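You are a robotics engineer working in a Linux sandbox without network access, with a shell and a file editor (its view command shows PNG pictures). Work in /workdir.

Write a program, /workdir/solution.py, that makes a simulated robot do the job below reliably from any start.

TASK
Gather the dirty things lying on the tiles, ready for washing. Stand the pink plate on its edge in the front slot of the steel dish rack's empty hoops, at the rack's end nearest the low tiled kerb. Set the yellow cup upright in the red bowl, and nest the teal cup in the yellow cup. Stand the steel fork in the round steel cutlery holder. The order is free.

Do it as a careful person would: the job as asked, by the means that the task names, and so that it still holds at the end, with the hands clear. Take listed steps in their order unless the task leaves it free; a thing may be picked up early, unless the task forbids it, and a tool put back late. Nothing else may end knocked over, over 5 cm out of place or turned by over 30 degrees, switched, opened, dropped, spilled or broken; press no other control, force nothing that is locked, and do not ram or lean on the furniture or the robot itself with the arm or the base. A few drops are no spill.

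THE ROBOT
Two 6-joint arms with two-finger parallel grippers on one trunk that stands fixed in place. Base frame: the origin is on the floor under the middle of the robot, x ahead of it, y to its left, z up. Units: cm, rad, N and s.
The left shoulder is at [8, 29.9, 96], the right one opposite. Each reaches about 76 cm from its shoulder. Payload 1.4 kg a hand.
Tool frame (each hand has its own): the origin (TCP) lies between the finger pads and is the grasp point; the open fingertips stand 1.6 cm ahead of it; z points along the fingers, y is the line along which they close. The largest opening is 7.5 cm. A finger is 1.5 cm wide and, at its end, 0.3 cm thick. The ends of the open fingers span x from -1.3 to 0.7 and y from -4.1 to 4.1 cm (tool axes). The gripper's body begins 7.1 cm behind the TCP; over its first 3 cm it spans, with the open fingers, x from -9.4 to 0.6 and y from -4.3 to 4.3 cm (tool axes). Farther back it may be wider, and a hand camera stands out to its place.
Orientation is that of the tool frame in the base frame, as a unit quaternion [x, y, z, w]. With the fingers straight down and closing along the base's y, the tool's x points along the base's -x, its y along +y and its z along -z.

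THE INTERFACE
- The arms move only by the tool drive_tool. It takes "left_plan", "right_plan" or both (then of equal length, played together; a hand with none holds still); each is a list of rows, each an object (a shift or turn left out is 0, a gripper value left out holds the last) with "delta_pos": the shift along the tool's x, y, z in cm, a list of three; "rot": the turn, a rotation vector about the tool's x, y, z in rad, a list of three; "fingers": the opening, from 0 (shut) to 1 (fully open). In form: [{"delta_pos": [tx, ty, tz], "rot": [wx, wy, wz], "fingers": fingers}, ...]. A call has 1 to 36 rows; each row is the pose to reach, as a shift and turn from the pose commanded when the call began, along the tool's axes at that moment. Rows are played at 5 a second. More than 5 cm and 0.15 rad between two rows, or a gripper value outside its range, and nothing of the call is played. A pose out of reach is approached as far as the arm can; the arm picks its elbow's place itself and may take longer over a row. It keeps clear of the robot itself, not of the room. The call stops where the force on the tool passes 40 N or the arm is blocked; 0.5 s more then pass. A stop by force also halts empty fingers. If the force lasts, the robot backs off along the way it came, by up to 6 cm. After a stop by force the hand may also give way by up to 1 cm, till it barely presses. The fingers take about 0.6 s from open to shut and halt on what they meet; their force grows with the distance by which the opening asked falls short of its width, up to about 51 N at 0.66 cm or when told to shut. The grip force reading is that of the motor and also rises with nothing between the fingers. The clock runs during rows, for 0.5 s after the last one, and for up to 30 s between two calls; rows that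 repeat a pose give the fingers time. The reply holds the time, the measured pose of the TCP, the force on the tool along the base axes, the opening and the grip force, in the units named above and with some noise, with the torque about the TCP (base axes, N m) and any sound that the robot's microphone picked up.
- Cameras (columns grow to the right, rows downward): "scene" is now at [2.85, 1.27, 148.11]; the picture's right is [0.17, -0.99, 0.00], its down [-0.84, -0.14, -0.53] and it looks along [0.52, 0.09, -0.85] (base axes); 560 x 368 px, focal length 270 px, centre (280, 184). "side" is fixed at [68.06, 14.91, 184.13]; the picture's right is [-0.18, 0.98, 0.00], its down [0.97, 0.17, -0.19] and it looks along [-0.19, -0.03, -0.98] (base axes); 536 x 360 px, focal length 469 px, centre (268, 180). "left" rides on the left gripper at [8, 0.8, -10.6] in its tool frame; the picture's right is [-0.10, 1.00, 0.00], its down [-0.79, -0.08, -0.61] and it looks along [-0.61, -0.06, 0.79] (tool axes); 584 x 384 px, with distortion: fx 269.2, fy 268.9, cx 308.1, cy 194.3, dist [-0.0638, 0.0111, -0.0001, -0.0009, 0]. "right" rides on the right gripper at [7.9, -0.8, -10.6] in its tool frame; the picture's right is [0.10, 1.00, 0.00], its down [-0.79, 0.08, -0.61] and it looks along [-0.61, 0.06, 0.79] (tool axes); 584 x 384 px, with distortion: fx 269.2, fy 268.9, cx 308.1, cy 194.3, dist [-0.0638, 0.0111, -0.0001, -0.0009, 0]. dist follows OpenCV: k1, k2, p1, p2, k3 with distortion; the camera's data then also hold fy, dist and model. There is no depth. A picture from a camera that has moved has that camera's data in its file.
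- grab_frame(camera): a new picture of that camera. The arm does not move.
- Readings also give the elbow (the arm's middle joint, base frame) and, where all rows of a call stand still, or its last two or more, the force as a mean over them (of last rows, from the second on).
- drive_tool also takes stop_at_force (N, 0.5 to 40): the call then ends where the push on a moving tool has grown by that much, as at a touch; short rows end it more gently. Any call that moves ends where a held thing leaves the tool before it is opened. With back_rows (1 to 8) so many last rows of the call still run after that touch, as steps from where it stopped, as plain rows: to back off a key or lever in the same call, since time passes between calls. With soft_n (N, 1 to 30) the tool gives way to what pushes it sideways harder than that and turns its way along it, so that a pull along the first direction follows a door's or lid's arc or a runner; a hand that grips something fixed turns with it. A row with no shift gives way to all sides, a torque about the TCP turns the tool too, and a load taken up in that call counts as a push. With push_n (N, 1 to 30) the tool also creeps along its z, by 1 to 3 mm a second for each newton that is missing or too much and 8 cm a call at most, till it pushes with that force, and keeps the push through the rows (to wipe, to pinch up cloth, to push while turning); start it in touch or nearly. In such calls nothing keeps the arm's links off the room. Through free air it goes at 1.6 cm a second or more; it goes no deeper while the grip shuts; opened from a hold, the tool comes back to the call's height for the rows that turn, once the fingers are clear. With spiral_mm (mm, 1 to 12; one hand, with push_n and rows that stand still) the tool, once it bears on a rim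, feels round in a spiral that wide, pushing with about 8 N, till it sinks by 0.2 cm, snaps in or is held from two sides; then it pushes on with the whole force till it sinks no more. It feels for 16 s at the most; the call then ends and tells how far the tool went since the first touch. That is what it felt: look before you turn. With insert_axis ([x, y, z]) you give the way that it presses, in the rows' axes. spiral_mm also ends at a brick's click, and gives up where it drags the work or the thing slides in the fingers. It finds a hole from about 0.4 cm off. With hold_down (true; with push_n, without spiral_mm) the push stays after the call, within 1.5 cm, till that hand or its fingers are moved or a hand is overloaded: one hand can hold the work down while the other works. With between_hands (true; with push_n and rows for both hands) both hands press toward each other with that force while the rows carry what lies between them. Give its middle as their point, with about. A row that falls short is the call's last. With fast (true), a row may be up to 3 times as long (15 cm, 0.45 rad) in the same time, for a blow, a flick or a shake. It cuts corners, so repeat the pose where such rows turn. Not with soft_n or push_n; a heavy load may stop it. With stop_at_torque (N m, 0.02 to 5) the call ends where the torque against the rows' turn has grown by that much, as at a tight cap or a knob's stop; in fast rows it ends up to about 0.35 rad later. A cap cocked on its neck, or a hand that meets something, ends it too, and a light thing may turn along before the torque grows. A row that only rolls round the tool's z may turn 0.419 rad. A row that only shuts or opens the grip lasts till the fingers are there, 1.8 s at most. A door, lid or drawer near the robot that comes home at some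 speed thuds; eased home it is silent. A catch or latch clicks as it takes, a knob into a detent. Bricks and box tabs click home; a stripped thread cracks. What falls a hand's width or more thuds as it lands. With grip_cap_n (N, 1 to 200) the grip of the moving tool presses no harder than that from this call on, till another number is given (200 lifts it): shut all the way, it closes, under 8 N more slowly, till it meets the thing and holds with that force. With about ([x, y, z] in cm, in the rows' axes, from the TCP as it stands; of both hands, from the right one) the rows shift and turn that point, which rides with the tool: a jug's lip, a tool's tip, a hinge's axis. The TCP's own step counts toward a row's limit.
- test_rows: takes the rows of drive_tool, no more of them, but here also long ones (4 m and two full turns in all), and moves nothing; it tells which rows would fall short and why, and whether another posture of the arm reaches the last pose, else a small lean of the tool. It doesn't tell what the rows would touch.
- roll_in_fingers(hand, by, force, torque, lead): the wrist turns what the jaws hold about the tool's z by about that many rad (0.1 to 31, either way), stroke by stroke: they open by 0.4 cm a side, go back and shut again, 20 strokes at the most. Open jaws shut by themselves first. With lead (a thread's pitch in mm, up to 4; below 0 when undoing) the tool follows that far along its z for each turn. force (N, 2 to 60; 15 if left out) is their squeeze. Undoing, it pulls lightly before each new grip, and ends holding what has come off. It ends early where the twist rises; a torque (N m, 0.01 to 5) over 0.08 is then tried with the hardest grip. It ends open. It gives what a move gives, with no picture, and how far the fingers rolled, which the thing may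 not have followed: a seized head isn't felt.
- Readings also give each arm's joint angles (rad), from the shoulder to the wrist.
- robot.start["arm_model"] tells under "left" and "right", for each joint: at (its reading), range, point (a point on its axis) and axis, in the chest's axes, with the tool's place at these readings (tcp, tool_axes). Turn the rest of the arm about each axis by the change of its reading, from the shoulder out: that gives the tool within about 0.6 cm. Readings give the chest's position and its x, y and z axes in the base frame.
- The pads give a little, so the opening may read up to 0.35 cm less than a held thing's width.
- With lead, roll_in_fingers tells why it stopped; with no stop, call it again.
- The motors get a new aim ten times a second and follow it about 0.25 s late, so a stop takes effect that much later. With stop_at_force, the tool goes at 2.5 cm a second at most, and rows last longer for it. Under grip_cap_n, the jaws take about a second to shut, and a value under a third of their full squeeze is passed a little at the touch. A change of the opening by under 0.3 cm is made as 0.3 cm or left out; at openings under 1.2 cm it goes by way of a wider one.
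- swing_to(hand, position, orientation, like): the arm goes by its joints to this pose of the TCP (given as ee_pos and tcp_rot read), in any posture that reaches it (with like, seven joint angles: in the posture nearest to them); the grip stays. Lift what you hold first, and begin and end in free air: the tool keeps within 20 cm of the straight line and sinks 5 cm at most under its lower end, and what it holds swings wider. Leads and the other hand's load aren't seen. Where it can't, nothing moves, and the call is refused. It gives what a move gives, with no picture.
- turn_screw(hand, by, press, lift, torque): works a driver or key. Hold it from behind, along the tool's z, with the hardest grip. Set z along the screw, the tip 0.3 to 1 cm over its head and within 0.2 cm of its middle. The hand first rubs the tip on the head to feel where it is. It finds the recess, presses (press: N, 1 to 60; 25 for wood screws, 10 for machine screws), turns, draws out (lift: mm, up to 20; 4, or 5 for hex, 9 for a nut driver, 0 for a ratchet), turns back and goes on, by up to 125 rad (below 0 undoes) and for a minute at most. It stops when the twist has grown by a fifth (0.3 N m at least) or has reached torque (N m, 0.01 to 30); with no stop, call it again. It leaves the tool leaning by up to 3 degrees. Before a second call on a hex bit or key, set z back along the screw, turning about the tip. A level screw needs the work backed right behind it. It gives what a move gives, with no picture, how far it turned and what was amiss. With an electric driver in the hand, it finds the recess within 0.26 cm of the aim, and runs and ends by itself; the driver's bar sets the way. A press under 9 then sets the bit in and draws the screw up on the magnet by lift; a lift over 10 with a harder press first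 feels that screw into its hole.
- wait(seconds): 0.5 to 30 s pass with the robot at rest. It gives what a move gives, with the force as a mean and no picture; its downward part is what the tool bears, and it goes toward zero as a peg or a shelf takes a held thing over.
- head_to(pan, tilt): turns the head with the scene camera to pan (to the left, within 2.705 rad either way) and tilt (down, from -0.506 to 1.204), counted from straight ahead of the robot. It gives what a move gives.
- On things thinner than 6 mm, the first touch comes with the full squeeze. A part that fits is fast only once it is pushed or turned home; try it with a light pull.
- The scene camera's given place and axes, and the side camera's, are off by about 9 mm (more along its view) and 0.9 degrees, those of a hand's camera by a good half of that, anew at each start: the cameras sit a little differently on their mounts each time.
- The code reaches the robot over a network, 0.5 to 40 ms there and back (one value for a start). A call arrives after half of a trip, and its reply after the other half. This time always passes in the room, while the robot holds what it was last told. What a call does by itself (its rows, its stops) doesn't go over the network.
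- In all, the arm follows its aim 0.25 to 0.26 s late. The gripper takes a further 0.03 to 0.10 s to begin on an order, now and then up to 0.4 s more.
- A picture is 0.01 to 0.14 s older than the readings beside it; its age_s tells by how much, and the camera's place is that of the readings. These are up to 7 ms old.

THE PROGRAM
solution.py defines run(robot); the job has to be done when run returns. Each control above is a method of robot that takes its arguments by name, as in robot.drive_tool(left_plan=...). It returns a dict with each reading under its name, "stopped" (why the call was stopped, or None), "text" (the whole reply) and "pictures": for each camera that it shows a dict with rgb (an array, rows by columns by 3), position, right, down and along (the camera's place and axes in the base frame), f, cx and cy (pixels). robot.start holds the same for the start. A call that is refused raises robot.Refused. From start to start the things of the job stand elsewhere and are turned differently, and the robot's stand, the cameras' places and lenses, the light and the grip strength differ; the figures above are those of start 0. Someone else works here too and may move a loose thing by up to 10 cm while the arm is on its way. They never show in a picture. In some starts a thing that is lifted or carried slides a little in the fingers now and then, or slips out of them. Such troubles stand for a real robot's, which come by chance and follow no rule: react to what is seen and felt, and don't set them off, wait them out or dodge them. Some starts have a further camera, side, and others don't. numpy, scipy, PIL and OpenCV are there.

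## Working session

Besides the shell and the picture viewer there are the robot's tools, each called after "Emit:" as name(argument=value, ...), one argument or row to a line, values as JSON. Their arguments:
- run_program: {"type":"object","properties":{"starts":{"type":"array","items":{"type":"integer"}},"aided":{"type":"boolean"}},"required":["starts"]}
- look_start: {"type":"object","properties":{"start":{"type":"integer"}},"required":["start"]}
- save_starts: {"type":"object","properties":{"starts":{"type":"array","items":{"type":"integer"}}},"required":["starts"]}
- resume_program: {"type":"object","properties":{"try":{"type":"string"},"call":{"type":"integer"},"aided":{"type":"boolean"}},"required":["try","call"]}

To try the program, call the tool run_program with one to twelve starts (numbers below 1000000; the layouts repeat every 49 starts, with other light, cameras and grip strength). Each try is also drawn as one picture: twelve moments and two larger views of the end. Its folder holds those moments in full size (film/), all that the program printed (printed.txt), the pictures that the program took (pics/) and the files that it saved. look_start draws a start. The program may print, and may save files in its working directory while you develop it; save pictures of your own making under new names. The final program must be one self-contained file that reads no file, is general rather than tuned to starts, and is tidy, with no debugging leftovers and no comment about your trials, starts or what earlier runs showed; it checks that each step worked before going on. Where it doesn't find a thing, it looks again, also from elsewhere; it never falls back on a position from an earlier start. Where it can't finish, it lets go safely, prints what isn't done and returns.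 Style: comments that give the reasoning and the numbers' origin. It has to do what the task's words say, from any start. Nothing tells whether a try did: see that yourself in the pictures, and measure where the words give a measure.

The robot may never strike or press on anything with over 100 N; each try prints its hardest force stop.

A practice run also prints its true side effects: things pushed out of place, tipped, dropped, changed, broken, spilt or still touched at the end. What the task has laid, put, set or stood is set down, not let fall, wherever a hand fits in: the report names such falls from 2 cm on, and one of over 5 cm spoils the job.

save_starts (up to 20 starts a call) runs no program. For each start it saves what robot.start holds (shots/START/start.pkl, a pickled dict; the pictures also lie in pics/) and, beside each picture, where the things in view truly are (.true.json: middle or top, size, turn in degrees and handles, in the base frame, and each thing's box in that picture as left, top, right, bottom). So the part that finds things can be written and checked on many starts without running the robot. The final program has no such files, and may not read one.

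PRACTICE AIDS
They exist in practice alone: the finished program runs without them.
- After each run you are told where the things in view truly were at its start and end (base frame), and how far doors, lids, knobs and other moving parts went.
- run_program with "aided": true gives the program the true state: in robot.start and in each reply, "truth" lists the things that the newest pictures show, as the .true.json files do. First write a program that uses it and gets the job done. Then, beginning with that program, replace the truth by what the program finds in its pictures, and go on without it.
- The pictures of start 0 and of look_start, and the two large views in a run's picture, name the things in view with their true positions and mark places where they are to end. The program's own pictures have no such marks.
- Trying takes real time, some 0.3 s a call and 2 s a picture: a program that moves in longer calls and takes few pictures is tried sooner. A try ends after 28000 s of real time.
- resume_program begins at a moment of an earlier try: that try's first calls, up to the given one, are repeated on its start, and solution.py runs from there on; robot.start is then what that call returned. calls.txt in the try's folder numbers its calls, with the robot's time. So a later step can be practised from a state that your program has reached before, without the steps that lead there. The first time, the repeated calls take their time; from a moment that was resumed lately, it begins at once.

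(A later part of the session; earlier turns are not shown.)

```bash
cd /workdir; cat src/p7_steps.py
```

```text
# --------------------------------------------------------------------------------------------
# Grips, and the ways into the things' places
# --------------------------------------------------------------------------------------------
# Squeeze in N: half of the full one for thin things, less around a hollow cup that would give,
# and no cap for the plate, which is held far from its middle.
PINCH, CLASP, FULL_SQUEEZE = 25, 12, 200
OVER_HOLDER = HOLDER_TOP - HOLDER_FLOOR + 2.9  # raised by this, the fork clears the holder's rim


class Grip:
    """Tool poses in a thing's frame: to look at it from, to start the last bit from, to hold it."""

    def __init__(self, hover, near, hold, opening, force, widths, held=None, cost=0.0, rise=5.0):
        self.hover, self.near, self.hold = hover, near, hold
        self.opening, self.force = opening, force
        self.widths = widths                   # the least and the largest opening of a good hold
        self.held = inverse(hold) if held is None else held      # the thing's pose in the shut hand
        self.cost = cost                       # added to the effort of a less secure grip
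        self.rise = rise                       # how far the thing is first lifted straight up


def cup_grip(azimuth, sense, pitch, lean=0.0):
    """A pinch of the wall's top 2.4 cm; the cup is too wide to be taken from outside.

    A hand that leans outward gets at a cup under something. It bites deeper and leans about the
    bite's middle, so that both fingers touch together and tip the cup up instead of shoving it.
    """
    bite = 2.4 + 2.5 * lean
    wall, hand = turn(2, azimuth) @ shift(3.5, 0, 8 - bite / 2), pointing(sense * math.pi / 2, pitch)
    hover, near, hold = (wall @ turn(1, lean) @ shift(z=up + 1.6 - bite / 2) @ hand
                         for up in (5.5 + lean, 3.2 + lean, 0))
    held = inverse(wall @ shift(z=1.6 - bite / 2) @ hand)
    return Grip(hover, near, hold, 4 + 2 * lean, PINCH, (0.15, 1.1 + lean), held, 2 * lean, 5 - 5 * lean)


def cup_clasp(azimuth, slant, facing):
    """Around a fallen cup 2.2 cm from its foot, where it is 6 cm wide.

    The hand slants toward the foot, and with facing above 0 its camera is on the mouth's side.
    """
    hold = (shift(z=2.2) @ turn(2, azimuth) @ turn(1, -math.pi / 2 - slant)
            @ pointing(0, 0, math.pi if facing > 0 else 0))
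    return Grip(hold @ shift(z=-8), hold @ shift(z=-5), hold, FULL_GAP, CLASP, (4.8, 7.0))


def plate_grip(azimuth, roll):
    """A bite along the wall, which slopes by 27 degrees. Only one 4 cm deep keeps the plate's angle."""
    rim = shift(10.7, 0, 3.2) @ pointing(math.pi, (90 - 27) * DEG) @ shift(x=-0.3) @ turn(2, roll) @ shift(z=-1.6)
    poses = shift(z=2.5) @ rim @ shift(z=-3), rim @ shift(z=-1.2), rim @ shift(z=4)
    held = inverse(poses[2])                   # in hand, the plate's x points to the bite
    return Grip(*turn(2, azimuth) @ poses, 3.0, FULL_SQUEEZE, (0.5, 1.5), held)


def fork_spread(tool):
    """How wide the part of the fork is that comes between the fingers, which are 47 degree wedges."""
    x, y, z = carry(inverse(tool), FORK_POINTS).T
    return 2 * np.abs(y[(x < 1) & (z < 2.7 + 1.07 * x)]).max()


def fork_grip(rest, x, facing, tilt, skew=0.0):
    """A pinch at x along a fork that rests this way, the camera toward the tines or away (facing).

    Both fingertips touch the tiles, since the flat handle rolls out of a pinch that leans sideways.
    Fingers that come down askew turn the fork straight as they shut.
    """
    back, spine, ahead = carry(rest, fork_points(x + np.array([-0.7, 0, 0.7])))
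    station = (inverse(rest) @ shift(*spine[:2], 0.2)
               @ turn(2, math.atan2(*(ahead - back)[1::-1]) + (0 if facing > 0 else math.pi)))
    hand = pointing(0, tilt, math.pi) @ shift(z=-1.5)
    place = station @ turn(2, skew)
    # The hand camera sees what is less than 6 cm to its side of the fingers.
    unseen = carry(inverse(place @ shift(z=7) @ hand), fork_points(9.0 * facing))[0] - 6
    hover = place @ shift(max(0, unseen) / math.cos(tilt), 0, 7) @ hand
    # It holds best in a deep bite near its centre of gravity, with nothing wider between the fingers.
    edges = carry(rest, fork_points(x, (-1, 1)))
    bite, wider = edges[:, 2].max(), fork_spread(station @ hand) - abs(edges[1, 1] - edges[0, 1])
    opening = fork_spread(place @ hand) + 2.2
    cost = (1.1 / min(bite, 1.1)) ** 2 - 1 + (x / 8) ** 2 + max(0, wider) + (skew / 0.7) ** 2
    return Grip(hover, place @ shift(z=2.6) @ hand, place @ hand, opening, PINCH, (0.12, 2.9),
                inverse(station @ hand), cost if bite > 0.5 and opening <= FULL_GAP else math.inf)


def slot_way(lean, spin):
    """The plate's poses from above the hoops down to the rails, a good cm clear of both hoops.

    The piled dishes lean to within 6 mm of its place and slump when pushed, so it comes down a
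    little to the other side and lets the rails centre it.
    """
    x = 0.5 + 0.06 * (lean / DEG - 35)
    return [shift(y=0.7) @ in_slot(x - 0.26 * up, lean, up, spin) for up in (11.5, 7, 2.5, 0)]


def in_holder(held, end, azimuth, lean):
    """The tool in the holder's frame, with that end of the fork (1: tines) on the floor.

    The fork leans away from the hand, about 2.5 cm from the wall at its foot and at the rim.
    """
    foot, neck = carry(held, fork_points(np.array([9.7, -1.5]) * end))
    pitch = math.atan2(*(foot - neck)[::2]) - lean
    return (turn(2, azimuth) @ shift(-2.2, 0, HOLDER_FLOOR - TILES) @ pointing(0, pitch) @ shift(*-foot))


# --------------------------------------------------------------------------------------------
# The job
# --------------------------------------------------------------------------------------------
# An effort is 0.6 with ample room and reach, and 3 with half a cm of room. Taking and placing
# together may cost this much before a thing is rather brought to a better spot first:
AWKWARD = 4.5


def least(options):
    """The option, a tuple that begins with its effort, that takes the least."""
    return min(options, key=lambda option: option[0], default=(math.inf,))


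def easiest(options, thing):
    effort, *best = least(options)
    if effort == math.inf:
        raise Trouble(f"no arm can take the {thing.name} and bring it to its place")
    return best


class Job(Workplace):
    def __init__(self, robot):
        super().__init__(robot)
        self.tried = []                        # (arm, tool pose) of each grip that was begun
        self.origin = None                     # the tool's pose where the thing in hand was taken

    # ---- choosing ----

    def effort(self, arm, poses, obstacles, gap):
        """Grows as poses come close to the arm's limits or to obstacles; infinite beyond them."""
        postures = list(itertools.takewhile(lambda q: slack(q) > LEAST_SLACK, map(arm.posture, poses)))
        if len(postures) < len(poses):
            return math.inf
        reach = min(map(slack, postures)) - LEAST_SLACK
        room = min(arm.clearance(q, obstacles, gap, working=True) for q in postures)
        return 0.1 / min(reach, 0.5) + 1.5 / min(room, 4) if room > 0.3 else math.inf

    def taking(self, arm, pose, grip, obstacles):
        """The effort of a grip on a thing at this pose; one like a grip that went wrong counts for more."""
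        hold = pose @ grip.hold
        if slack(arm.posture(hold)) <= LEAST_SLACK:
            return math.inf
        again = sum(other is arm and np.all(np.less(apart(old, hold), (4, 0.6))) for other, old in self.tried)
        poses = [pose @ grip.hover, pose @ grip.near, hold, shift(z=grip.rise) @ hold]
        return self.effort(arm, poses, obstacles, grip.opening) + grip.cost + 0.4 * again + 2 * arm.boxed_in

    def laying(self, arm, down, obstacles, gap):
        """The effort of coming down to a tool pose and drawing back from it."""
        return self.effort(arm, [down, shift(z=4) @ down, down @ shift(z=-6)], obstacles, gap)

    def room_around(self, thing, pose):
        """How far each part of a thing at this pose stays from other things and from the counter's edge."""
        spheres = carry_spheres(pose, thing.spheres)
        boxes, cylinders, others = self.obstacles(self.arms[0], (thing,))
        return np.hstack([spheres[:, :1] - COUNTER_EDGE - 1, box_gaps(spheres, boxes[1:]),
                          cylinder_gaps(spheres, cylinders), sphere_gaps(spheres, others)]).min(1)

    def has_room(self, thing, pose):
        return self.room_around(thing, pose).min() > 2

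    def can_slide(self, thing, poses):
        """Whether a thing passes through these poses without coming up against anything."""
        needed = np.minimum(self.room_around(thing, thing.pose) - 0.4, 0.6)
        return all(np.all(self.room_around(thing, pose) > needed) for pose in poses)

    def strokes(self, thing, tips):
        """Efforts of drawing the tips of shut fingers through these points, with each arm and slant."""
        for arm in self.arms:
            obstacles = self.obstacles(arm, (thing,))
            for heading, (pitch, roll) in itertools.product(range(0, 360, 20), ((0, 0), (15, 0), (25, 90), (25, -90))):
                way = [shift(*tip) @ pointing(heading * DEG, pitch * DEG, roll * DEG) @ shift(z=-1.6) for tip in tips]
                poses = [way[0] @ shift(z=-7), *way, way[-1] @ shift(z=-6)]
                yield self.effort(arm, poses, obstacles, 0) + pitch / 50, arm, poses

    # ---- taking and letting go ----

    def refit(self, view, thing):
        """Places a thing as the hand camera sees it, so that what is left of the arm's error cancels."""
        if thing is self.fork:
            pose, score = fit_fork(view, thing.pose, way_up(thing.pose))
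            seen = score > 0.27
        else:
            pose, share = fit_outline([view], thing, thing.pose, np.array([1.5, 1.5, 0.4, 0, 0, 0.2]))
            seen = share > 0.25
        if not seen or np.any(np.greater(apart(pose, thing.pose), (2.5, 0.3))):
            raise Trouble(f"the {thing.name} is not where it was")
        thing.pose = pose

    def reach_for(self, arm, thing, grip):
        self.tried.append((arm, thing.pose @ grip.hold))
        arm.travel(arm.posture(thing.pose @ grip.hover), gap=grip.opening)
        self.refit(arm.look(), thing)
        arm.glide(thing.pose @ grip.near, within=0.25)

    def close(self, arm, grip):
        arm.fingers(0, grip_cap_n=grip.force)
        return grip.widths[0] < arm.gap < grip.widths[1]

    def lift(self, arm, thing, grip):
        self.origin = arm.tool()
        arm.thing, arm.held = thing, grip.held
        arm.glide(shift(z=grip.rise) @ self.origin)
        self.check_hand(arm)

    def check_hand(self, arm):
        if not arm.gripping:
            raise Trouble(f"the {arm.thing.name} has slipped from the fingers")

    def look_in_hand(self, arm):
        """Measures how the round thing in hand sits now; it may have slid."""
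        self.check_hand(arm)
        view = arm.look()
        pose = arm.tool() @ arm.held
        for _ in range(4):                     # each fit stays near its start, so a long slide takes several
            pose, share = fit_outline([view], arm.thing, pose, LOOSE / 2)
        if share < 0.3:
            raise Trouble(f"the {arm.thing.name} does not sit in the fingers as it should")
        arm.held = inverse(arm.tool()) @ pose
        return view

    def let_go(self, arm, opening):
        if arm.thing:
            arm.thing.pose = arm.tool() @ arm.held
            self.fork_may_stand |= arm.thing is self.fork
        arm.fingers(opening)
        arm.thing = None

    def lay_down(self, arm, down, opening):
        arm.travel(arm.posture(shift(z=4) @ down))
        arm.lower(down)
        self.let_go(arm, opening)
        arm.back_out()

    def slide(self, thing, ways):
        """Pushes a thing over the tiles in the best of these ways: (effort left, new pose, fingertips' points)."""
        best = least((later + effort, arm, poses, goal) for later, goal, tips in sorted(ways, key=lambda w: w[0])[:16]
                     for effort, arm, poses in self.strokes(thing, tips))
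        if best[0] == math.inf:
            return False
        arm, (hover, *stroke), goal = easiest([best], thing)
        self.calibrate(arm, stroke[:1])
        arm.travel(arm.posture(hover), gap=0)
        view = arm.look()
        if thing is self.plate:                # a stroke that misses the fork does no harm
            self.refit(view, thing)
        arm.glide(stroke[0] @ shift(z=-1.5), within=0.3)
        for pose in stroke:
            arm.glide(pose, step=0.8)
        thing.pose = goal
        return True

    def recover(self):
        """After trouble: sets what is still in hand down where it was taken, and gets the fingers clear."""
        for arm in self.arms:
            for _ in range(3):
                try:
                    opening = min(FULL_GAP, arm.gap + 2.5)
                    if arm.thing and arm.gripping:
                        if slack(arm.posture(shift(z=5) @ arm.tool())) > 0.05:
                            arm.glide(shift(z=5) @ arm.tool(), within=1.5)
                        self.lay_down(arm, self.origin, opening)
                    elif arm.thing or arm.gap < 2.5 or arm.gripping:
                        self.let_go(arm, opening)
                    if arm.clearance(arm.q, self.obstacles(arm)) < 2.5:
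                        arm.back_out()
                    break
                except Trouble as trouble:
                    print(f"clearing up: {trouble}")

    # ---- the steps ----

    def cup_options(self, cup, pose, puts):
        """Efforts of pinching the cup at this pose and setting it in, with the container's options given."""
        obstacles = {arm: self.obstacles(arm, (cup,), hollow=self.dishes) for arm in self.arms}
        for effort, arm, grips, put in puts:
            for grip in grips:
                yield effort + self.taking(arm, pose, grip, obstacles[arm]), arm, grip, put

    def cup_spots(self, cup, puts, limit, obstacles):
        """Poses in which a cup can be left on the tiles, each with the effort that then remains.

        Let go at a tilt of under 33 degrees, it rights itself; from more it settles on its side.
        """
        raising = [cup_clasp(0, -50 * DEG, 1)] + [cup_grip(math.pi, sense, 20 * DEG) for sense in (1, -1)]
        for spot in [carry(cup.pose, cup.middle)[:2], *itertools.product(range(-50, -25, 6), range(-36, 19, 6))]:
            standing = on_tiles(cup, spot, 0, 0)
            later = least(self.cup_options(cup, standing, puts))[0] if self.has_room(cup, standing) else math.inf
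            for tilt, yaw in itertools.product((0, 15, 80, 110), range(0, 360, 45)):
                pose = on_tiles(cup, spot, yaw * DEG, tilt * DEG)
                if later < limit and self.has_room(cup, pose):
                    rest = settled(cup, pose)
                    more = 0 if tilt < 45 else 2 + min(
< truncated lines 297-346 >
...ve) @ seat @ grip.hold,
                                                   seat @ grip.hold @ shift(z=-6)], obstacles, 3), grip)
                                for grip in grips)
            if effort < math.inf:
                puts.append((effort + abs(pitch - 20) / 50, arm, grips, put))
        best = least(self.cup_options(cup, cup.pose, puts))
        if best[0] > AWKWARD and self.move_cup(cup, puts, best[0] - 1.5):
            return
        arm, grip, put = easiest([best], cup)
        spin = put.hold @ inverse(grip.hold)

        self.calibrate(arm, [cup.pose @ grip.hold, seat @ put.hold])
        self.take_cup(arm, cup, grip)

        arm.travel(arm.posture(shift(z=above) @ seat @ put.hold))
        self.refit(self.look_in_hand(arm), container)
        axis = container.pose[:3, 2]
        seat = twist(np.r_[container.pose[:3, 3] + axis * rise, np.cross(UP, axis)])
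        goal = seat @ spin @ inverse(arm.held)
        arm.glide(shift(z=1.5 if container is self.bowl else 4.3) @ goal, within=0.2)
        if arm.lower(goal) > 1.5:
            raise Trouble(f"the {cup.name} does not go down into the {container.name}")
        self.let_go(arm, 2.5)
        arm.back_out()

    def set_yellow(self):
        self.set_cup(self.yellow, self.bowl, YELLOW_SEAT - TILES)

    def nest_teal(self):
        self.set_cup(self.teal, self.yellow, TEAL_SEAT - YELLOW_SEAT)

    def push_poses(self, arm, tool, spin):
        """Tool poses in which the lower fingertip tips the released plate upright; None if too far."""
        tip = np.array([0, -math.copysign(2.25, tool[2, 1]), 1.6])
        start, end = carry(tool, tip), carry(in_slot(-0.5, 3 * DEG, 0, spin), (8.3, 0, 2.7))
        for pitch in range(0, 41, 5):          # a flatter hand reaches farther
            poses = [shift(*start + (end - start) * k + UP * math.sin(k * math.pi))
                     @ turn(1, -pitch * DEG * k) @ shift(*-start) @ tool for k in (0.25, 0.5, 0.75, 1)]
            if min(slack(arm.posture(pose)) for pose in poses) > LEAST_SLACK + 0.02:
                return poses
        return None

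    def slot_options(self, arm, held):
        """Efforts of standing the plate in the slot with each lean and spin."""
        obstacles = self.obstacles(arm, (self.plate,))
        for lean, spin in itertools.product((35, 40, 45), range(-40, 41, 10)):
            poses = [pose @ inverse(held) for pose in slot_way(lean * DEG, spin * DEG)]
            effort = self.effort(arm, poses, obstacles, 4.5)
            if effort < math.inf and self.push_poses(arm, poses[-1], spin * DEG):
                yield effort + (lean - 35) / 10 + abs(spin) / 60, lean * DEG, spin * DEG

    def plate_options(self, pose, slots):
        """Efforts of taking the plate at this pose and racking it, with the slot's options given."""
        for effort, arm, roll, lean, spin in slots:
            obstacles = self.obstacles(arm, (self.plate,))
            for azimuth in range(0, 360, 10):
                grip = plate_grip(azimuth * DEG, roll)
                yield effort + self.taking(arm, pose, grip, obstacles), arm, grip, lean, spin

    def draw_plate(self, slots, limit):
        """Draws a hemmed-in plate by its inner wall to where it takes less effort than the limit."""
        plate, ways = self.plate, []
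        middle = np.array([*plate.pose[:2, 3], TILES + 1])
        for spot in itertools.product(range(-44, -23, 2), range(-18, 11, 4)):
            move = (*spot, TILES + 1) - middle
            goal, length = shift(*move) @ plate.pose, np.linalg.norm(move)
            if length > 4 and self.can_slide(plate, between(plate.pose, goal, 8)):
                room = np.clip(self.room_around(plate, goal).min(), 0.5, 3)
                later = least(self.plate_options(goal, slots))[0] + length / 25 + 2 / room
                if later < limit:
                    # The tips meet the wall 6 cm from the middle; there it is too low to tip the plate.
                    ways.append((later, goal, [middle, middle + move + 6 * unit(move)]))
        return self.slide(plate, ways)

    def rack_plate(self):
        """The rack is too far for a hand from above, so the plate goes in leaning and is then tipped up."""
        plate, slots = self.plate, []
        for arm, roll in itertools.product(self.arms, (math.pi / 2, -math.pi / 2)):
            effort, *how = least(self.slot_options(arm, plate_grip(0, roll).held))
            if effort < math.inf:
                slots.append((effort, arm, roll, *how))
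        best = least(self.plate_options(plate.pose, slots))
        if best[0] > AWKWARD and self.draw_plate(slots, best[0] - 1.5):
            return
        arm, grip, lean, spin = easiest([best], plate)

        self.calibrate(arm, [plate.pose @ grip.hold, slot_way(lean, spin)[-1] @ inverse(grip.held)])
        self.reach_for(arm, plate, grip)
        for deeper in (0, 0.5, 1.0):
            arm.glide(plate.pose @ grip.hold @ shift(z=deeper), step=0.8)
            if self.close(arm, grip):
                break
            arm.fingers(grip.opening)
        else:
            raise Trouble("the fingers get no firm bite on the plate")
        self.lift(arm, plate, grip)
        arm.travel(arm.posture(slot_way(lean, spin)[0] @ inverse(arm.held)))
        rest, spin = self.thread_plate(arm)
        arm.fingers(2.0)
        self.let_go(arm, 4.5)
        self.tip_up(arm, rest, spin)

    def thread_plate(self, arm):
        """Lowers the plate between the hoops; if it slides in the fingers or catches, it starts afresh."""
        for _ in range(3):
            self.look_in_hand(arm)
            lean, spin = easiest(self.slot_options(arm, arm.held), self.plate)
            *way, rest = [pose @ inverse(arm.held) for pose in slot_way(lean, spin)]
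            bite = arm.gap
            for pose in way:
                arm.glide(pose, step=0.8, within=0.35)
                if abs(arm.gap - bite) > 0.07 or apart(arm.tool(), pose)[0] > 0.7:
                    break
            else:
                if arm.lower(rest) < 1.5:
                    return rest, spin
            self.check_hand(arm)
            arm.glide(way[0], step=0.8, within=0.7)
        raise Trouble("the plate does not go down between the hoops")

    def tip_up(self, arm, rest, spin):
        plate = self.plate
        poses = self.push_poses(arm, arm.tool(), spin) or self.push_poses(arm, rest, spin)
        for pose in poses:
            arm.glide(pose, step=0.6)
        arm.glide(poses[-1])
        plate.pose = in_slot(-0.5, 0)
        arm.back_out()

    def holder_options(self, arm, held, end):
        """Efforts of standing the fork in the holder from each direction and with each lean."""
        obstacles = self.obstacles(arm, (self.fork,), hollow=(self.holder,))
        for azimuth, lean in itertools.product(range(0, 360, 20), (20, 10)):
            inside = in_holder(held, end, azimuth * DEG, lean * DEG)
            down = self.holder.pose @ inside
            effort = self.effort(arm, [down, shift(z=OVER_HOLDER) @ down, down @ shift(z=-6)], obstacles, 2.5)
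            yield effort + (20 - lean) / 40, inside

    def fork_options(self, pose, stands):
        """Efforts of taking the fork at this pose and standing it, with the holder's options given."""
        obstacles = {arm: self.obstacles(arm, (self.fork,)) for arm in self.arms}
        for effort, arm, grip, inside in stands:
            yield effort + self.taking(arm, pose, grip, obstacles[arm]), arm, grip, inside

    def take_fork(self, arm, grip):
        self.reach_for(arm, self.fork, grip)
        if arm.lower(self.fork.pose @ grip.hold, press=0.6) > 0.9:
            raise Trouble("the fingertips do not get down to the tiles")
        if not self.close(arm, grip):
            raise Trouble("the fingers missed the fork")
        self.lift(arm, self.fork, grip)

    def sweep_fork(self, limit):
        """Swings a hemmed-in fork to where taking it is less effort than the limit, or toward the open tiles.

        It rests on the end of its handle and the back of its head; pushed near one, it turns about the other.
        """
        fork, rest, ways = self.fork, way_up(self.fork.pose), []
        obstacles = {arm: self.obstacles(arm, (fork,)) for arm in self.arms}
        grips = [fork_grip(rest, x, facing, tilt * DEG)
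                 for x in (0.5, 4.5) for facing in (1, -1) for tilt in range(-30, 31, 15)]
        for (pivot, stations), side, angle in itertools.product(
                ((-9, (2.5, 8)), (5, (-3,))), (1, -1), (20, 40, 60, 80)):
            poses = [level(fork.pose) @ shift(pivot) @ turn(2, part * side * angle * DEG) @ shift(-pivot) @ rest
                     for part in np.linspace(0, 1, 5)]
            if self.can_slide(fork, poses):
                later = min(12, *(self.taking(arm, poses[-1], grip, obstacles[arm])
                                  for arm in self.arms for grip in grips))
                far = np.linalg.norm(poses[-1][:3, 3] - WORK_MIDDLE)
                for x in stations if later < limit else ():
                    y, onward = carry(rest, fork_points(x))[1], side * np.sign(x - pivot)
                    tips = [carry(level(pose), (x, y - onward * behind, 0.1))
                            for pose, behind in zip(poses, (3.0, 1.3, 1.3, 1.3, 1.3))]
                    ways.append((later + far / 10 + (x / 8) ** 2, poses[-1], tips))
        return self.slide(fork, ways)

    def move_fork(self, rest, stands, limit):
        """Takes an awkwardly lying fork anyhow, and lays it where it takes less effort than the limit."""
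        fork, takes, spots = self.fork, [], []
        for arm in self.arms:
            obstacles = self.obstacles(arm, (fork,))
            for x, facing, tilt, skew in itertools.product(
                    (-4.5, -2, 0.5, 2, 4.5, 7.5), (1, -1), range(-45, 31, 15), (0, -25, 25, -45, 45)):
                grip = fork_grip(rest, x, facing, tilt * DEG, skew * DEG)
                takes.append((self.taking(arm, fork.pose, grip, obstacles), arm, grip))
        if least(takes)[0] > 4 and self.sweep_fork(least(takes)[0] - 1):
            return True
        for x, y, yaw in itertools.product((-44, -36, -28), (-22, -12, -2), range(0, 360, 30)):
            spot = shift(x, y, TILES) @ turn(2, yaw * DEG) @ rest
            if self.has_room(fork, spot):
                spots.append((least(self.fork_options(spot, stands[:8]))[0], spot))
        options = []
        for effort, arm, grip in sorted(takes, key=lambda take: take[0])[:25]:
            obstacles = self.obstacles(arm, (fork,))
            for later, spot in spots:
                if later < limit and effort < math.inf:
                    down = spot @ inverse(grip.held)
                    laying = self.laying(arm, down, obstacles, 3.2)
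                    options.append((effort + laying + later + apart(spot, fork.pose)[0] / 40, arm, grip, down))
        if least(options)[0] == math.inf:
            return False
        arm, grip, down = easiest(options, fork)
        self.calibrate(arm, [fork.pose @ grip.hold])
        self.take_fork(arm, grip)
        self.lay_down(arm, down, arm.gap + 2.2)
        return True

    def stand_fork(self):
        """The end on the camera's side goes down: the tines, unless it lies face down and is taken by them."""
        fork, stands = self.fork, []
        rest = way_up(fork.pose)
        end, stations = (1, (0.5, -1.5, -3.5)) if rest[2, 2] > -0.7 else (-1, (3.5, 5))
        for arm, x, tilt in itertools.product(self.arms, stations, range(-20, 31, 10)):
            grip = fork_grip(rest, x, end, tilt * DEG)
            effort, inside = least(self.holder_options(arm, grip.held, end))
            if effort < math.inf:
                stands.append((effort, arm, grip, inside))
        stands.sort(key=lambda stand: stand[0] + stand[2].cost)
        best = least(self.fork_options(fork.pose, stands))
        if best[0] > AWKWARD and self.move_fork(rest, stands, best[0] - 1):
            return
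        arm, grip, inside = easiest([best], fork)

        down = self.holder.pose @ inside
        self.calibrate(arm, [fork.pose @ grip.hold, down])
        self.take_fork(arm, grip)
        arm.travel(arm.posture(shift(z=OVER_HOLDER) @ down))
        self.check_hand(arm)
        pose = self.see([self.overview()], self.holder)
        if pose is not None and apart(pose, self.holder.pose)[0] > 1.5:
            raise Trouble("the cutlery holder is not where it was")
        arm.glide(shift(z=OVER_HOLDER - 1.5) @ down, within=0.5)
        arm.glide(shift(z=2.5) @ down, within=0.5)
        if arm.lower(down) > 3:
            raise Trouble("the fork does not go down into the holder")
        self.let_go(arm, arm.gap + 1.7)
        arm.back_out()
        self.check_fork()

    def check_fork(self):
        """Steel hardly shows in steel; but had the fork missed the holder, it would lie on the tiles."""
        for arm in self.arms:
            self.park(arm)
        views = [self.overview()]
        views += filter(None, [self.look_at(self.holder.pose[:2, 3], views)])
        pose = self.see(views, self.holder)
        if pose is None or math.dist(pose[:2, 3], self.fork.pose[:2, 3]) > HOLDER_RIM + 1:
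            raise Trouble("the cutlery holder is not where the fork was let go")
        if self.fork_clue(views)[1] > FORK_CLUE:
            raise Trouble("the fork has fallen beside the holder")
        self.placed.add(self.fork)

    def work(self):
        """Does step after step, and looks afresh after each; returns what is left undone."""
        steps = {self.yellow: (self.set_yellow, self.bowl), self.teal: (self.nest_teal, self.yellow),
                 self.plate: (self.rack_plate, self.plate), self.fork: (self.stand_fork, self.holder)}
        attempts = dict.fromkeys(steps, 0)
        self.find_room()
        for arm in self.arms:
            arm.rise()
        while True:
            self.survey()
            undone = [thing for thing in steps if thing not in self.placed]
            ready = [thing for thing in undone if thing.pose is not None and attempts[thing] < 8
                     and steps[thing][1].pose is not None and steps[thing][1] not in set(undone) - {thing}]
            if not ready or any(arm.thing for arm in self.arms):
                return [thing.name for thing in undone]
            thing = min(ready, key=lambda thing: attempts[thing] // 3)   # doing the others may make room
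            attempts[thing] += 1
            try:
                steps[thing][0]()
            except Trouble as trouble:
                print(f"{thing.name}: {trouble}")
                self.doubtful |= {thing, self.yellow} if thing is self.teal else {thing}
                self.recover()


def run(robot):
    try:
        undone = Job(robot).work()
    except Trouble as trouble:
        undone = [f"the whole job, since {trouble}"]
    print("Not done: " + ", ".join(undone) if undone else "All four things are in their places.")
```

```bash
cd /workdir; sed -n 295,348p src/p7_steps.py; cat src/p6_job.py
```

```text
                    rest = settled(cup, pose)
                    more = 0 if tilt < 45 else 2 + min(
                        self.taking(arm, rest, grip, obstacles[arm]) for arm in self.arms for grip in raising)
                    yield later + more + 2 * apart(pose, rest)[1] + apart(pose, cup.pose)[0] / 40, pose

    def move_cup(self, cup, puts, limit):
        """Stands a fallen or hemmed-in cup where it takes less effort than the limit, or lays it better."""
        obstacles = {arm: self.obstacles(arm, (cup,), hollow=self.dishes) for arm in self.arms}
        azimuths = np.arange(0, 360, 15) * DEG
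        kinds = [[cup_grip(a, sense, pitch * DEG, lean * DEG) for a in azimuths] for sense in (1, -1)
                 for pitch in (10, 30, 42) for lean in ((0, 18, 32, 42) if cup.pose[2, 2] > 0.95 else (0,))]
        # Slanted toward the mouth, the jaws' slide would meet the rim unless it is on the foot's side.
        kinds += [[cup_clasp(a, slant * DEG, facing) for a in azimuths] for facing in (1, -1)
                  for slant in (-55, -45, -35, -15, 0, 15, 30, 45, 60) if slant >= 0 or facing > 0]
        takes = [least((self.taking(arm, cup.pose, grip, obstacles[arm]), arm, grip, grips[0]) for grip in grips)
                 for arm in self.arms for grips in kinds]
        best = (math.inf,)
        for (effort, arm, grip, put), (later, pose) in itertools.product(
                takes, self.cup_spots(cup, puts, limit, obstacles)):
            if effort + later < best[0]:
                down = pose @ inverse(put.held)
                laying = self.laying(arm, down, obstacles[arm], grip.opening)
                best = least([best, (effort + laying + later, arm, grip, down)])
        if best[0] == math.inf:
            return False
        arm, grip, down = easiest([best], cup)
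        self.calibrate(arm, [cup.pose @ grip.hold])
        self.take_cup(arm, cup, grip)
        self.lay_down(arm, down, grip.opening)
        self.doubtful.add(cup)                 # it may roll
        return True

    def take_cup(self, arm, cup, grip):
        self.reach_for(arm, cup, grip)
        arm.glide(cup.pose @ grip.hold)
        if apart(arm.tool(), cup.pose @ grip.hold)[0] > 0.7:
            arm.glide(cup.pose @ grip.hold)
        if not self.close(arm, grip):
            raise Trouble(f"the fingers missed the {cup.name}")
        self.lift(arm, cup, grip)

    def set_cup(self, cup, container, rise):
        """Sets a cup into a container, where it comes to stand that much higher than the container."""
        seat = shift(*container.pose[:3, 3] + UP * rise)
        above = container.height + 3 - rise
        puts = []
        # A hand that slants by more than 20 degrees loses a cup below it from its camera's sight.
        pitches = (20, 10, 30) if container is self.bowl else (20, 10)
        for arm, sense, pitch in itertools.product(self.arms, (1, -1), pitches):
            obstacles = self.obstacles(arm, (cup, self.yellow), hollow=(self.bowl,))
            grips = [cup_grip(a * DEG, sense, pitch * DEG) for a in range(0, 360, 15)]
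            effort, put = least((self.effort(arm, [seat @ grip.hold, shift(z=above) @ seat @ grip.hold,
                                                   seat @ grip.hold @ shift(z=-6)], obstacles, 3), grip)
                                for grip in grips)


# --------------------------------------------------------------------------------------------
# Knowing the place: where the things are, where they belong, and from where to see them
# --------------------------------------------------------------------------------------------
WORK_MIDDLE = np.array([-35.0, -12.0, TILES])
YELLOW_SEAT, TEAL_SEAT = 76.0, 80.5            # the bowl's floor; the taper stops a cup 4.5 cm higher
UNKNOWN_THINGS = (COUNTER_EDGE, -10, -52, 24, 0, HOLDER_TOP + 0.5)   # all of them fit under this box
LOOKOUTS = [(-48, -22), (-48, 8), (-28, 5), (-30, -30), (-48, -40), (-36, -12)]   # cover the tiles


def pointing(heading, pitch, roll=0.0):
    """A tool orientation: fingers down, raised by pitch toward the heading, then rolled."""
    return turn(2, heading) @ turn(1, -pitch) @ FINGERS_DOWN @ turn(2, roll)


def in_slot(x, lean, up=0.0, spin=0.0):
    """The plate on edge, hollow side to the front and leaning that way; spin turns it in itself.

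    Its rim rests at x on the two rails, 7.9 cm to each side and thus 7.2 cm below its middle.
    """
    return (shift(x, -0.3, RAIL_TOP - 0.1 + up) @ turn(1, -lean) @ shift(z=7.2)
            @ turn(1, -math.pi / 2) @ shift(z=-3.3) @ turn(2, spin))


class Workplace:
    def __init__(self, robot):
        self.robot, self.reading = robot, robot.start
        self.base = None                       # the robot's base in the room frame
        self.plate = Round("pink plate", PLATE_RINGS, (-55, -10), 0.24, PLATE_SPHERES)
        self.bowl = Round("red bowl", BOWL_RINGS, (-10, 22), 0.45)
        self.yellow = Round("yellow cup", CUP_RINGS, (26, 65), 0.42, CUP_SPHERES)
        self.teal = Round("teal cup", CUP_RINGS, (160, 205), 0.28, CUP_SPHERES)
        self.holder = Round("cutlery holder", HOLDER_RINGS)
        self.fork = Thing("fork", FORK_POINTS, FORK_SPHERES)
        self.dishes = [self.bowl, self.teal, self.yellow, self.plate]
        self.things = [*self.dishes, self.holder, self.fork]
        self.placed = set()                    # the things last seen where they belong
        self.doubtful = set()                  # those that may have fallen over
        self.fork_may_stand = False            # from when it is let go until it is seen on the tiles
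        self.searching = True                  # while so, something unseen may be anywhere
        self.arms = [Arm(self, "left"), Arm(self, "right")]

    def other(self, arm):
        return self.arms[arm is self.arms[0]]

    def obstacles(self, arm, ignore=(), hollow=()):
        """Boxes, cylinders and spheres to keep clear of; the hand may reach into hollow things."""
        boxes = np.vstack([FIXED_BOXES, UNKNOWN_THINGS]) if self.searching else FIXED_BOXES
        cylinders, spheres = list(FIXED_CYLINDERS), [PAN_HANDLE, *self.other(arm).spheres()]
        for thing in self.things:
            if thing.pose is None or thing in ignore or thing is arm.thing:
                continue
            points = carry(thing.pose, thing.points)
            if thing is self.holder and self.fork_may_stand:
                cylinders.append((*thing.pose[:2, 3], 9, 94))        # the handle may lean any way
            elif thing is self.fork:
                spheres.append(carry_spheres(thing.pose, thing.spheres))
            elif thing in hollow:
                spheres.append(np.column_stack([points, np.full(len(points), 0.2)]))
            else:
                middle = (points.min(0) + points.max(0))[:2] / 2
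                cylinders.append((*middle, np.linalg.norm(points[:, :2] - middle, axis=1).max(),
                                  points[:, 2].max()))
        return boxes, np.array(cylinders), np.vstack(spheres)

    # ---- the head camera ----

    def set_base(self, view, camera):
        """Takes the stand from a head picture; the counter is level, so only its turn counts."""
        stand = camera @ inverse(view.pose)
        x, y, _ = carry(inverse(stand), WORK_MIDDLE)
        self.base = shift(*WORK_MIDDLE[:2]) @ turn(2, math.atan2(stand[1, 0], stand[0, 0])) @ shift(-x, -y)
        self.scene_correction = inverse(self.base @ view.pose) @ camera

    def find_room(self):
        view = View(self.reading["pictures"]["scene"])
        pan = self.reading["head pan, tilt"][0]
        for aside in (0, 0.5, -0.5, None):
            camera, match = locate_room(view)
            if match > 0.12:                   # 0.15 with half of the hoops hidden, 0.3 with all
                self.set_base(view, camera)
                x, y, z = carry(inverse(self.base), WORK_MIDDLE + (8, 0, 0)) - (0, 0, 148)
                self.robot.head_to(pan=math.atan2(y, x), tilt=min(1.2, math.atan2(-z, math.hypot(x, y))))
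                return
            if aside is not None:
                self.robot.head_to(pan=pan + aside, tilt=0.8)
                view = View(self.robot.grab_frame(camera="scene")["pictures"]["scene"])
        raise Trouble("the dish rack is not in sight")

    def overview(self):
        view = View(self.robot.grab_frame(camera="scene")["pictures"]["scene"])
        view = view.at(self.base @ view.pose @ self.scene_correction)
        x, _, agreeing = register(view, np.diag([0.4] * 3 + [0.4 * DEG] * 3) ** 2)
        return view.at(view.pose @ twist(x)) if agreeing >= 8 else view

    # ---- the hand cameras ----

    def park(self, arm):
        """Folds an arm that is over the tiles out to its own side, as far as the room allows."""
        hand, _ = arm.spheres()
        if hand[:, 1].max() < -44 or hand[:, 1].min() > 40:
            return
        obstacles = self.obstacles(arm)
        postures = [np.array([-yaw * DEG, lean, 1.65 - lean, 1.45, math.pi / 2, 0])
                    for yaw in range(70, -21, -10) for lean in (-0.1, -0.3)]
        for goal in sorted(postures, key=lambda q: -min(arm.clearance(q, obstacles), 5))[:3]:
            try:
                if np.abs(arm.q - goal).max() > 0.1:
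                    arm.travel(goal)
                return
            except Trouble as trouble:
                print(f"parking: {trouble}")

    def viewpoints(self, arm, target):
        """Free postures from which the hand camera sees the target past the fingers, with costs."""
        obstacles, found = self.obstacles(arm), []
        x, y, _ = target - carry(self.base, (6, 30 * arm.side, 0))
        sight = arm.eye[:3, :3] @ unit((0, -0.3, 1))         # the picture's free upper half
        for distance, pitch, swing, roll in itertools.product(
                (28, 34, 42), (-15, 0, 15, 30, 45), (0, -35, 35), (0, -70, 70)):
            pose = (shift(*target) @ pointing(math.atan2(y, x) + swing * DEG, pitch * DEG, roll * DEG)
                    @ shift(*-(arm.eye[:3, 3] + distance * sight)))
            q = arm.posture(pose)
            if slack(q) > 0.15 and arm.clearance(q, obstacles) > 4.5:
                slant = math.acos(-(pose[:3, :3] @ sight)[2])
                line = np.linspace((*target, 0), (*(pose @ arm.eye)[:3, 3], 4), 15)
                hidden = box_gaps(carry_spheres(inverse(self.base), line), OWN_BOXES).min() < 0
                found.append((distance / 10 + 3 * slant + abs(swing) / 50 + abs(roll) / 80 + 3 * hidden, q))
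        return sorted(found, key=lambda f: f[0])

    def calibrate(self, arm, poses):
        """Shows the tile joints to the hand camera until the fingertips' place in these poses is known."""
        postures = [arm.posture(pose) for pose in poses]
        for target in ((-36, -12), (-32, -6), (-40, -22), (-36, -12), (-42, -6)):
            worst = max(postures, key=arm.unsureness)
            if arm.unsureness(worst) < 0.28:
                return
            choices = self.viewpoints(arm, np.array([*target, TILES]))[:40]
            if choices:
                arm.travel(min(choices, key=lambda c: arm.unsureness(worst, after=c[1]) + c[0] / 60)[1])
                arm.look()
        if max(map(arm.unsureness, postures)) > 0.7:
            raise Trouble(f"the {arm.name} hand camera finds no tile joints")

    def look_at(self, spot, earlier=()):
        """A picture of a spot by an empty hand, 30 degrees off the earlier ones; None if none gets there."""
        target = np.array([*spot, TILES + 3])

        def cost(choice):
            cost, arm, q = choice
            sight = unit((arm.tool(q) @ arm.eye)[:3, 3] - target)
            return cost + sum(12 * max(0, sight @ unit(view.pose[:3, 3] - target) - 0.85) for view in earlier)

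        choices = [(cost + 10 * arm.boxed_in, arm, q) for arm in self.arms if arm.thing is None
                   for cost, q in self.viewpoints(arm, target)]
        for _, arm, q in sorted(choices, key=cost)[:3]:
            try:
                if self.other(arm).thing is None:
                    self.park(self.other(arm))
                self.calibrate(arm, [arm.tool(q)])
                arm.travel(q)
                return arm.look()
            except Trouble as trouble:
                print(f"looking: {trouble}")
        return None

    # ---- finding the things ----

    def goal(self, thing):
        """Where a round thing belongs, if it has such a place."""
        if thing is self.plate:
            return in_slot(-0.5, 0)
        if thing is not self.bowl and self.bowl.pose is not None:
            return shift(*self.bowl.pose[:2, 3], YELLOW_SEAT if thing is self.yellow else TEAL_SEAT)
        return None

    def in_place(self, thing, pose):
        """Whether this pose is the thing's goal. The plate may lean by 20 degrees on a hoop."""
        goal = self.goal(thing)
        if goal is None or pose is None:
            return False
        off = np.abs(carry(pose, thing.middle) - carry(goal, thing.middle))
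        tilt = math.acos(min(1, pose[:3, 2] @ goal[:3, 2]))
        return np.all(off < (2.8, 2.8, 2.2)) and tilt < (32 if thing is self.plate else 14) * DEG

    def holder_clue(self, views):
        return max((search_holder(view, self.dishes) for view in views), key=lambda fit: fit[1])

    def fork_clue(self, views):
        """Where the stained tines suggest the fork, and how strongly; views that agree add up."""
        last = FORK_RESTS[0] if self.fork.pose is None else way_up(self.fork.pose)
        best = (None, 0.0)
        for rest, likelihood in zip(FORK_RESTS, FORK_ODDS) if len(views) > 1 else [(last, 1)]:
            fits = [fit for fit in (search_fork(view, self.things[:-1], rest) for view in views) if fit[1] > 0]
            for pose, _ in sorted(fits, key=lambda fit: -fit[1]):
                support = sum(score for other, score in fits if np.all(np.less(apart(pose, other), (2, 0.15))))
                if likelihood * support > best[1]:
                    best = (pose, likelihood * support)
        return best

    def see_fork(self, views):
        """Only the edges in a hand picture tell which way up a fork lies that may have fallen."""
        pose, support = self.fork_clue(views)
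        if pose is None or len(views) == 1:
            return pose if support > FORK_CLUE and self.fork not in self.doubtful else None
        choices = [(likelihood, [fit_fork(view, pose, rest) for view in views[1:]])
                   for rest, likelihood in zip(FORK_RESTS, FORK_ODDS)]
        _, fits = max(choices, key=lambda choice: sum((choice[0] * score) ** 4 for _, score in choice[1]))
        close, score = max(fits, key=lambda fit: fit[1])
        if score > (0.33 if support > FORK_CLUE else 0.42):
            return close
        return pose if support > FORK_CLUE and len(views) > 3 else None

    def see(self, views, thing):
        """The thing's pose if the views show it clearly enough, else None."""
        if thing is self.holder:
            pose, score = self.holder_clue(views)
            return pose if score > 0.26 else None                    # it scores 0.3 or more, others 0.2
        if thing is self.fork:
            return self.see_fork(views)
        goal = self.goal(thing)
        if thing is self.yellow and self.teal in self.placed:
            return goal                        # mostly hidden, but nothing else holds the teal cup there
        # One outline fits a standing thing as well as a lying or a raised one, so one view will
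        # only do for a thing that is untouched or still where it was.
        at_goal, was_there = LOOSE if thing is self.plate else SLIDING / 2, self.in_place(thing, thing.pose)
        if thing.pose is not None and thing not in self.doubtful:
            start, spread = (goal, at_goal) if was_there else (thing.pose, SLIDING / 2)
            for view in views:
                pose, share = fit_outline([view], thing, start, spread)
                if share > 0.5 and self.in_place(thing, pose) == was_there:
                    return pose
        spots = colour_spots(views, thing)
        fits = [best_fit(views, thing, [shift(*spot, TILES) for spot in spots], SLIDING)]
        if len(views) == 1:
            return fits[0][0] if thing.pose is None and thing not in self.doubtful and fits[0][1] > 0.45 else None
        if goal is not None:
            fits.append(fit_outline(views, thing, goal, at_goal))
        if thing.pose is not None or thing in self.doubtful:
            pose, share = best_fit(views, thing, tumbled(views, thing), LOOSE)
            if pose is not None:               # with more freedom it always fits a little better
                fits += [(pose, share / 1.15), fit_outline(views, thing, settled(thing, pose), SLIDING)]
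        pose, share = max(fits, key=lambda fit: fit[1])
        return pose if share > (1.05 if thing in self.doubtful else 0.6) else None

    def hints(self, views, thing):
        """Spots where something like the thing shows, too faintly to be sure."""
        if thing is self.fork:
            pose, support = self.fork_clue(views)
            return [carry(pose, fork_points(3.0))[:2]] if support > FORK_CLUE / 2 else []
        if thing is self.holder:
            pose, score = self.holder_clue(views)
            return [pose[:2, 3]] if score > 0.18 else []
        return colour_spots(views, thing)

    def search(self, views, thing):
        """Adds hand pictures until a thing is seen: where it seems to show, where it was, all over."""
        pose = self.see(views[:1], thing)
        if pose is None and len(views) > 1:
            pose = self.see(views, thing)
        spots, looks = ([] if thing.pose is None else [thing.pose[:2, 3]]) + LOOKOUTS, 0
        while pose is None and spots:
            hints = self.hints(views, thing) if looks % 4 < 3 else []
            view, looks = self.look_at(hints[0] if hints else spots.pop(0), views), looks + 1
            if view is not None:
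                views.append(view)
                pose = self.see(views, thing)
        return pose

    def survey(self):
        """Finds all things anew: with the head, and what that leaves open with the hands."""
        self.searching = True
        for arm in self.arms:
            self.park(arm)
        views = [self.overview()]
        for thing in self.things:
            if thing is self.fork and thing in self.placed:
                continue
            thing.pose = self.search(views, thing)
            if thing.pose is None:
                self.doubtful.add(thing)
            else:
                self.doubtful.discard(thing)
            self.placed.discard(thing)
            if thing in self.dishes and self.in_place(thing, thing.pose):
                self.placed.add(thing)
        self.fork_may_stand &= self.fork.pose is None or self.fork in self.placed
        for arm in self.arms:
            self.park(arm)
        self.searching = False
```

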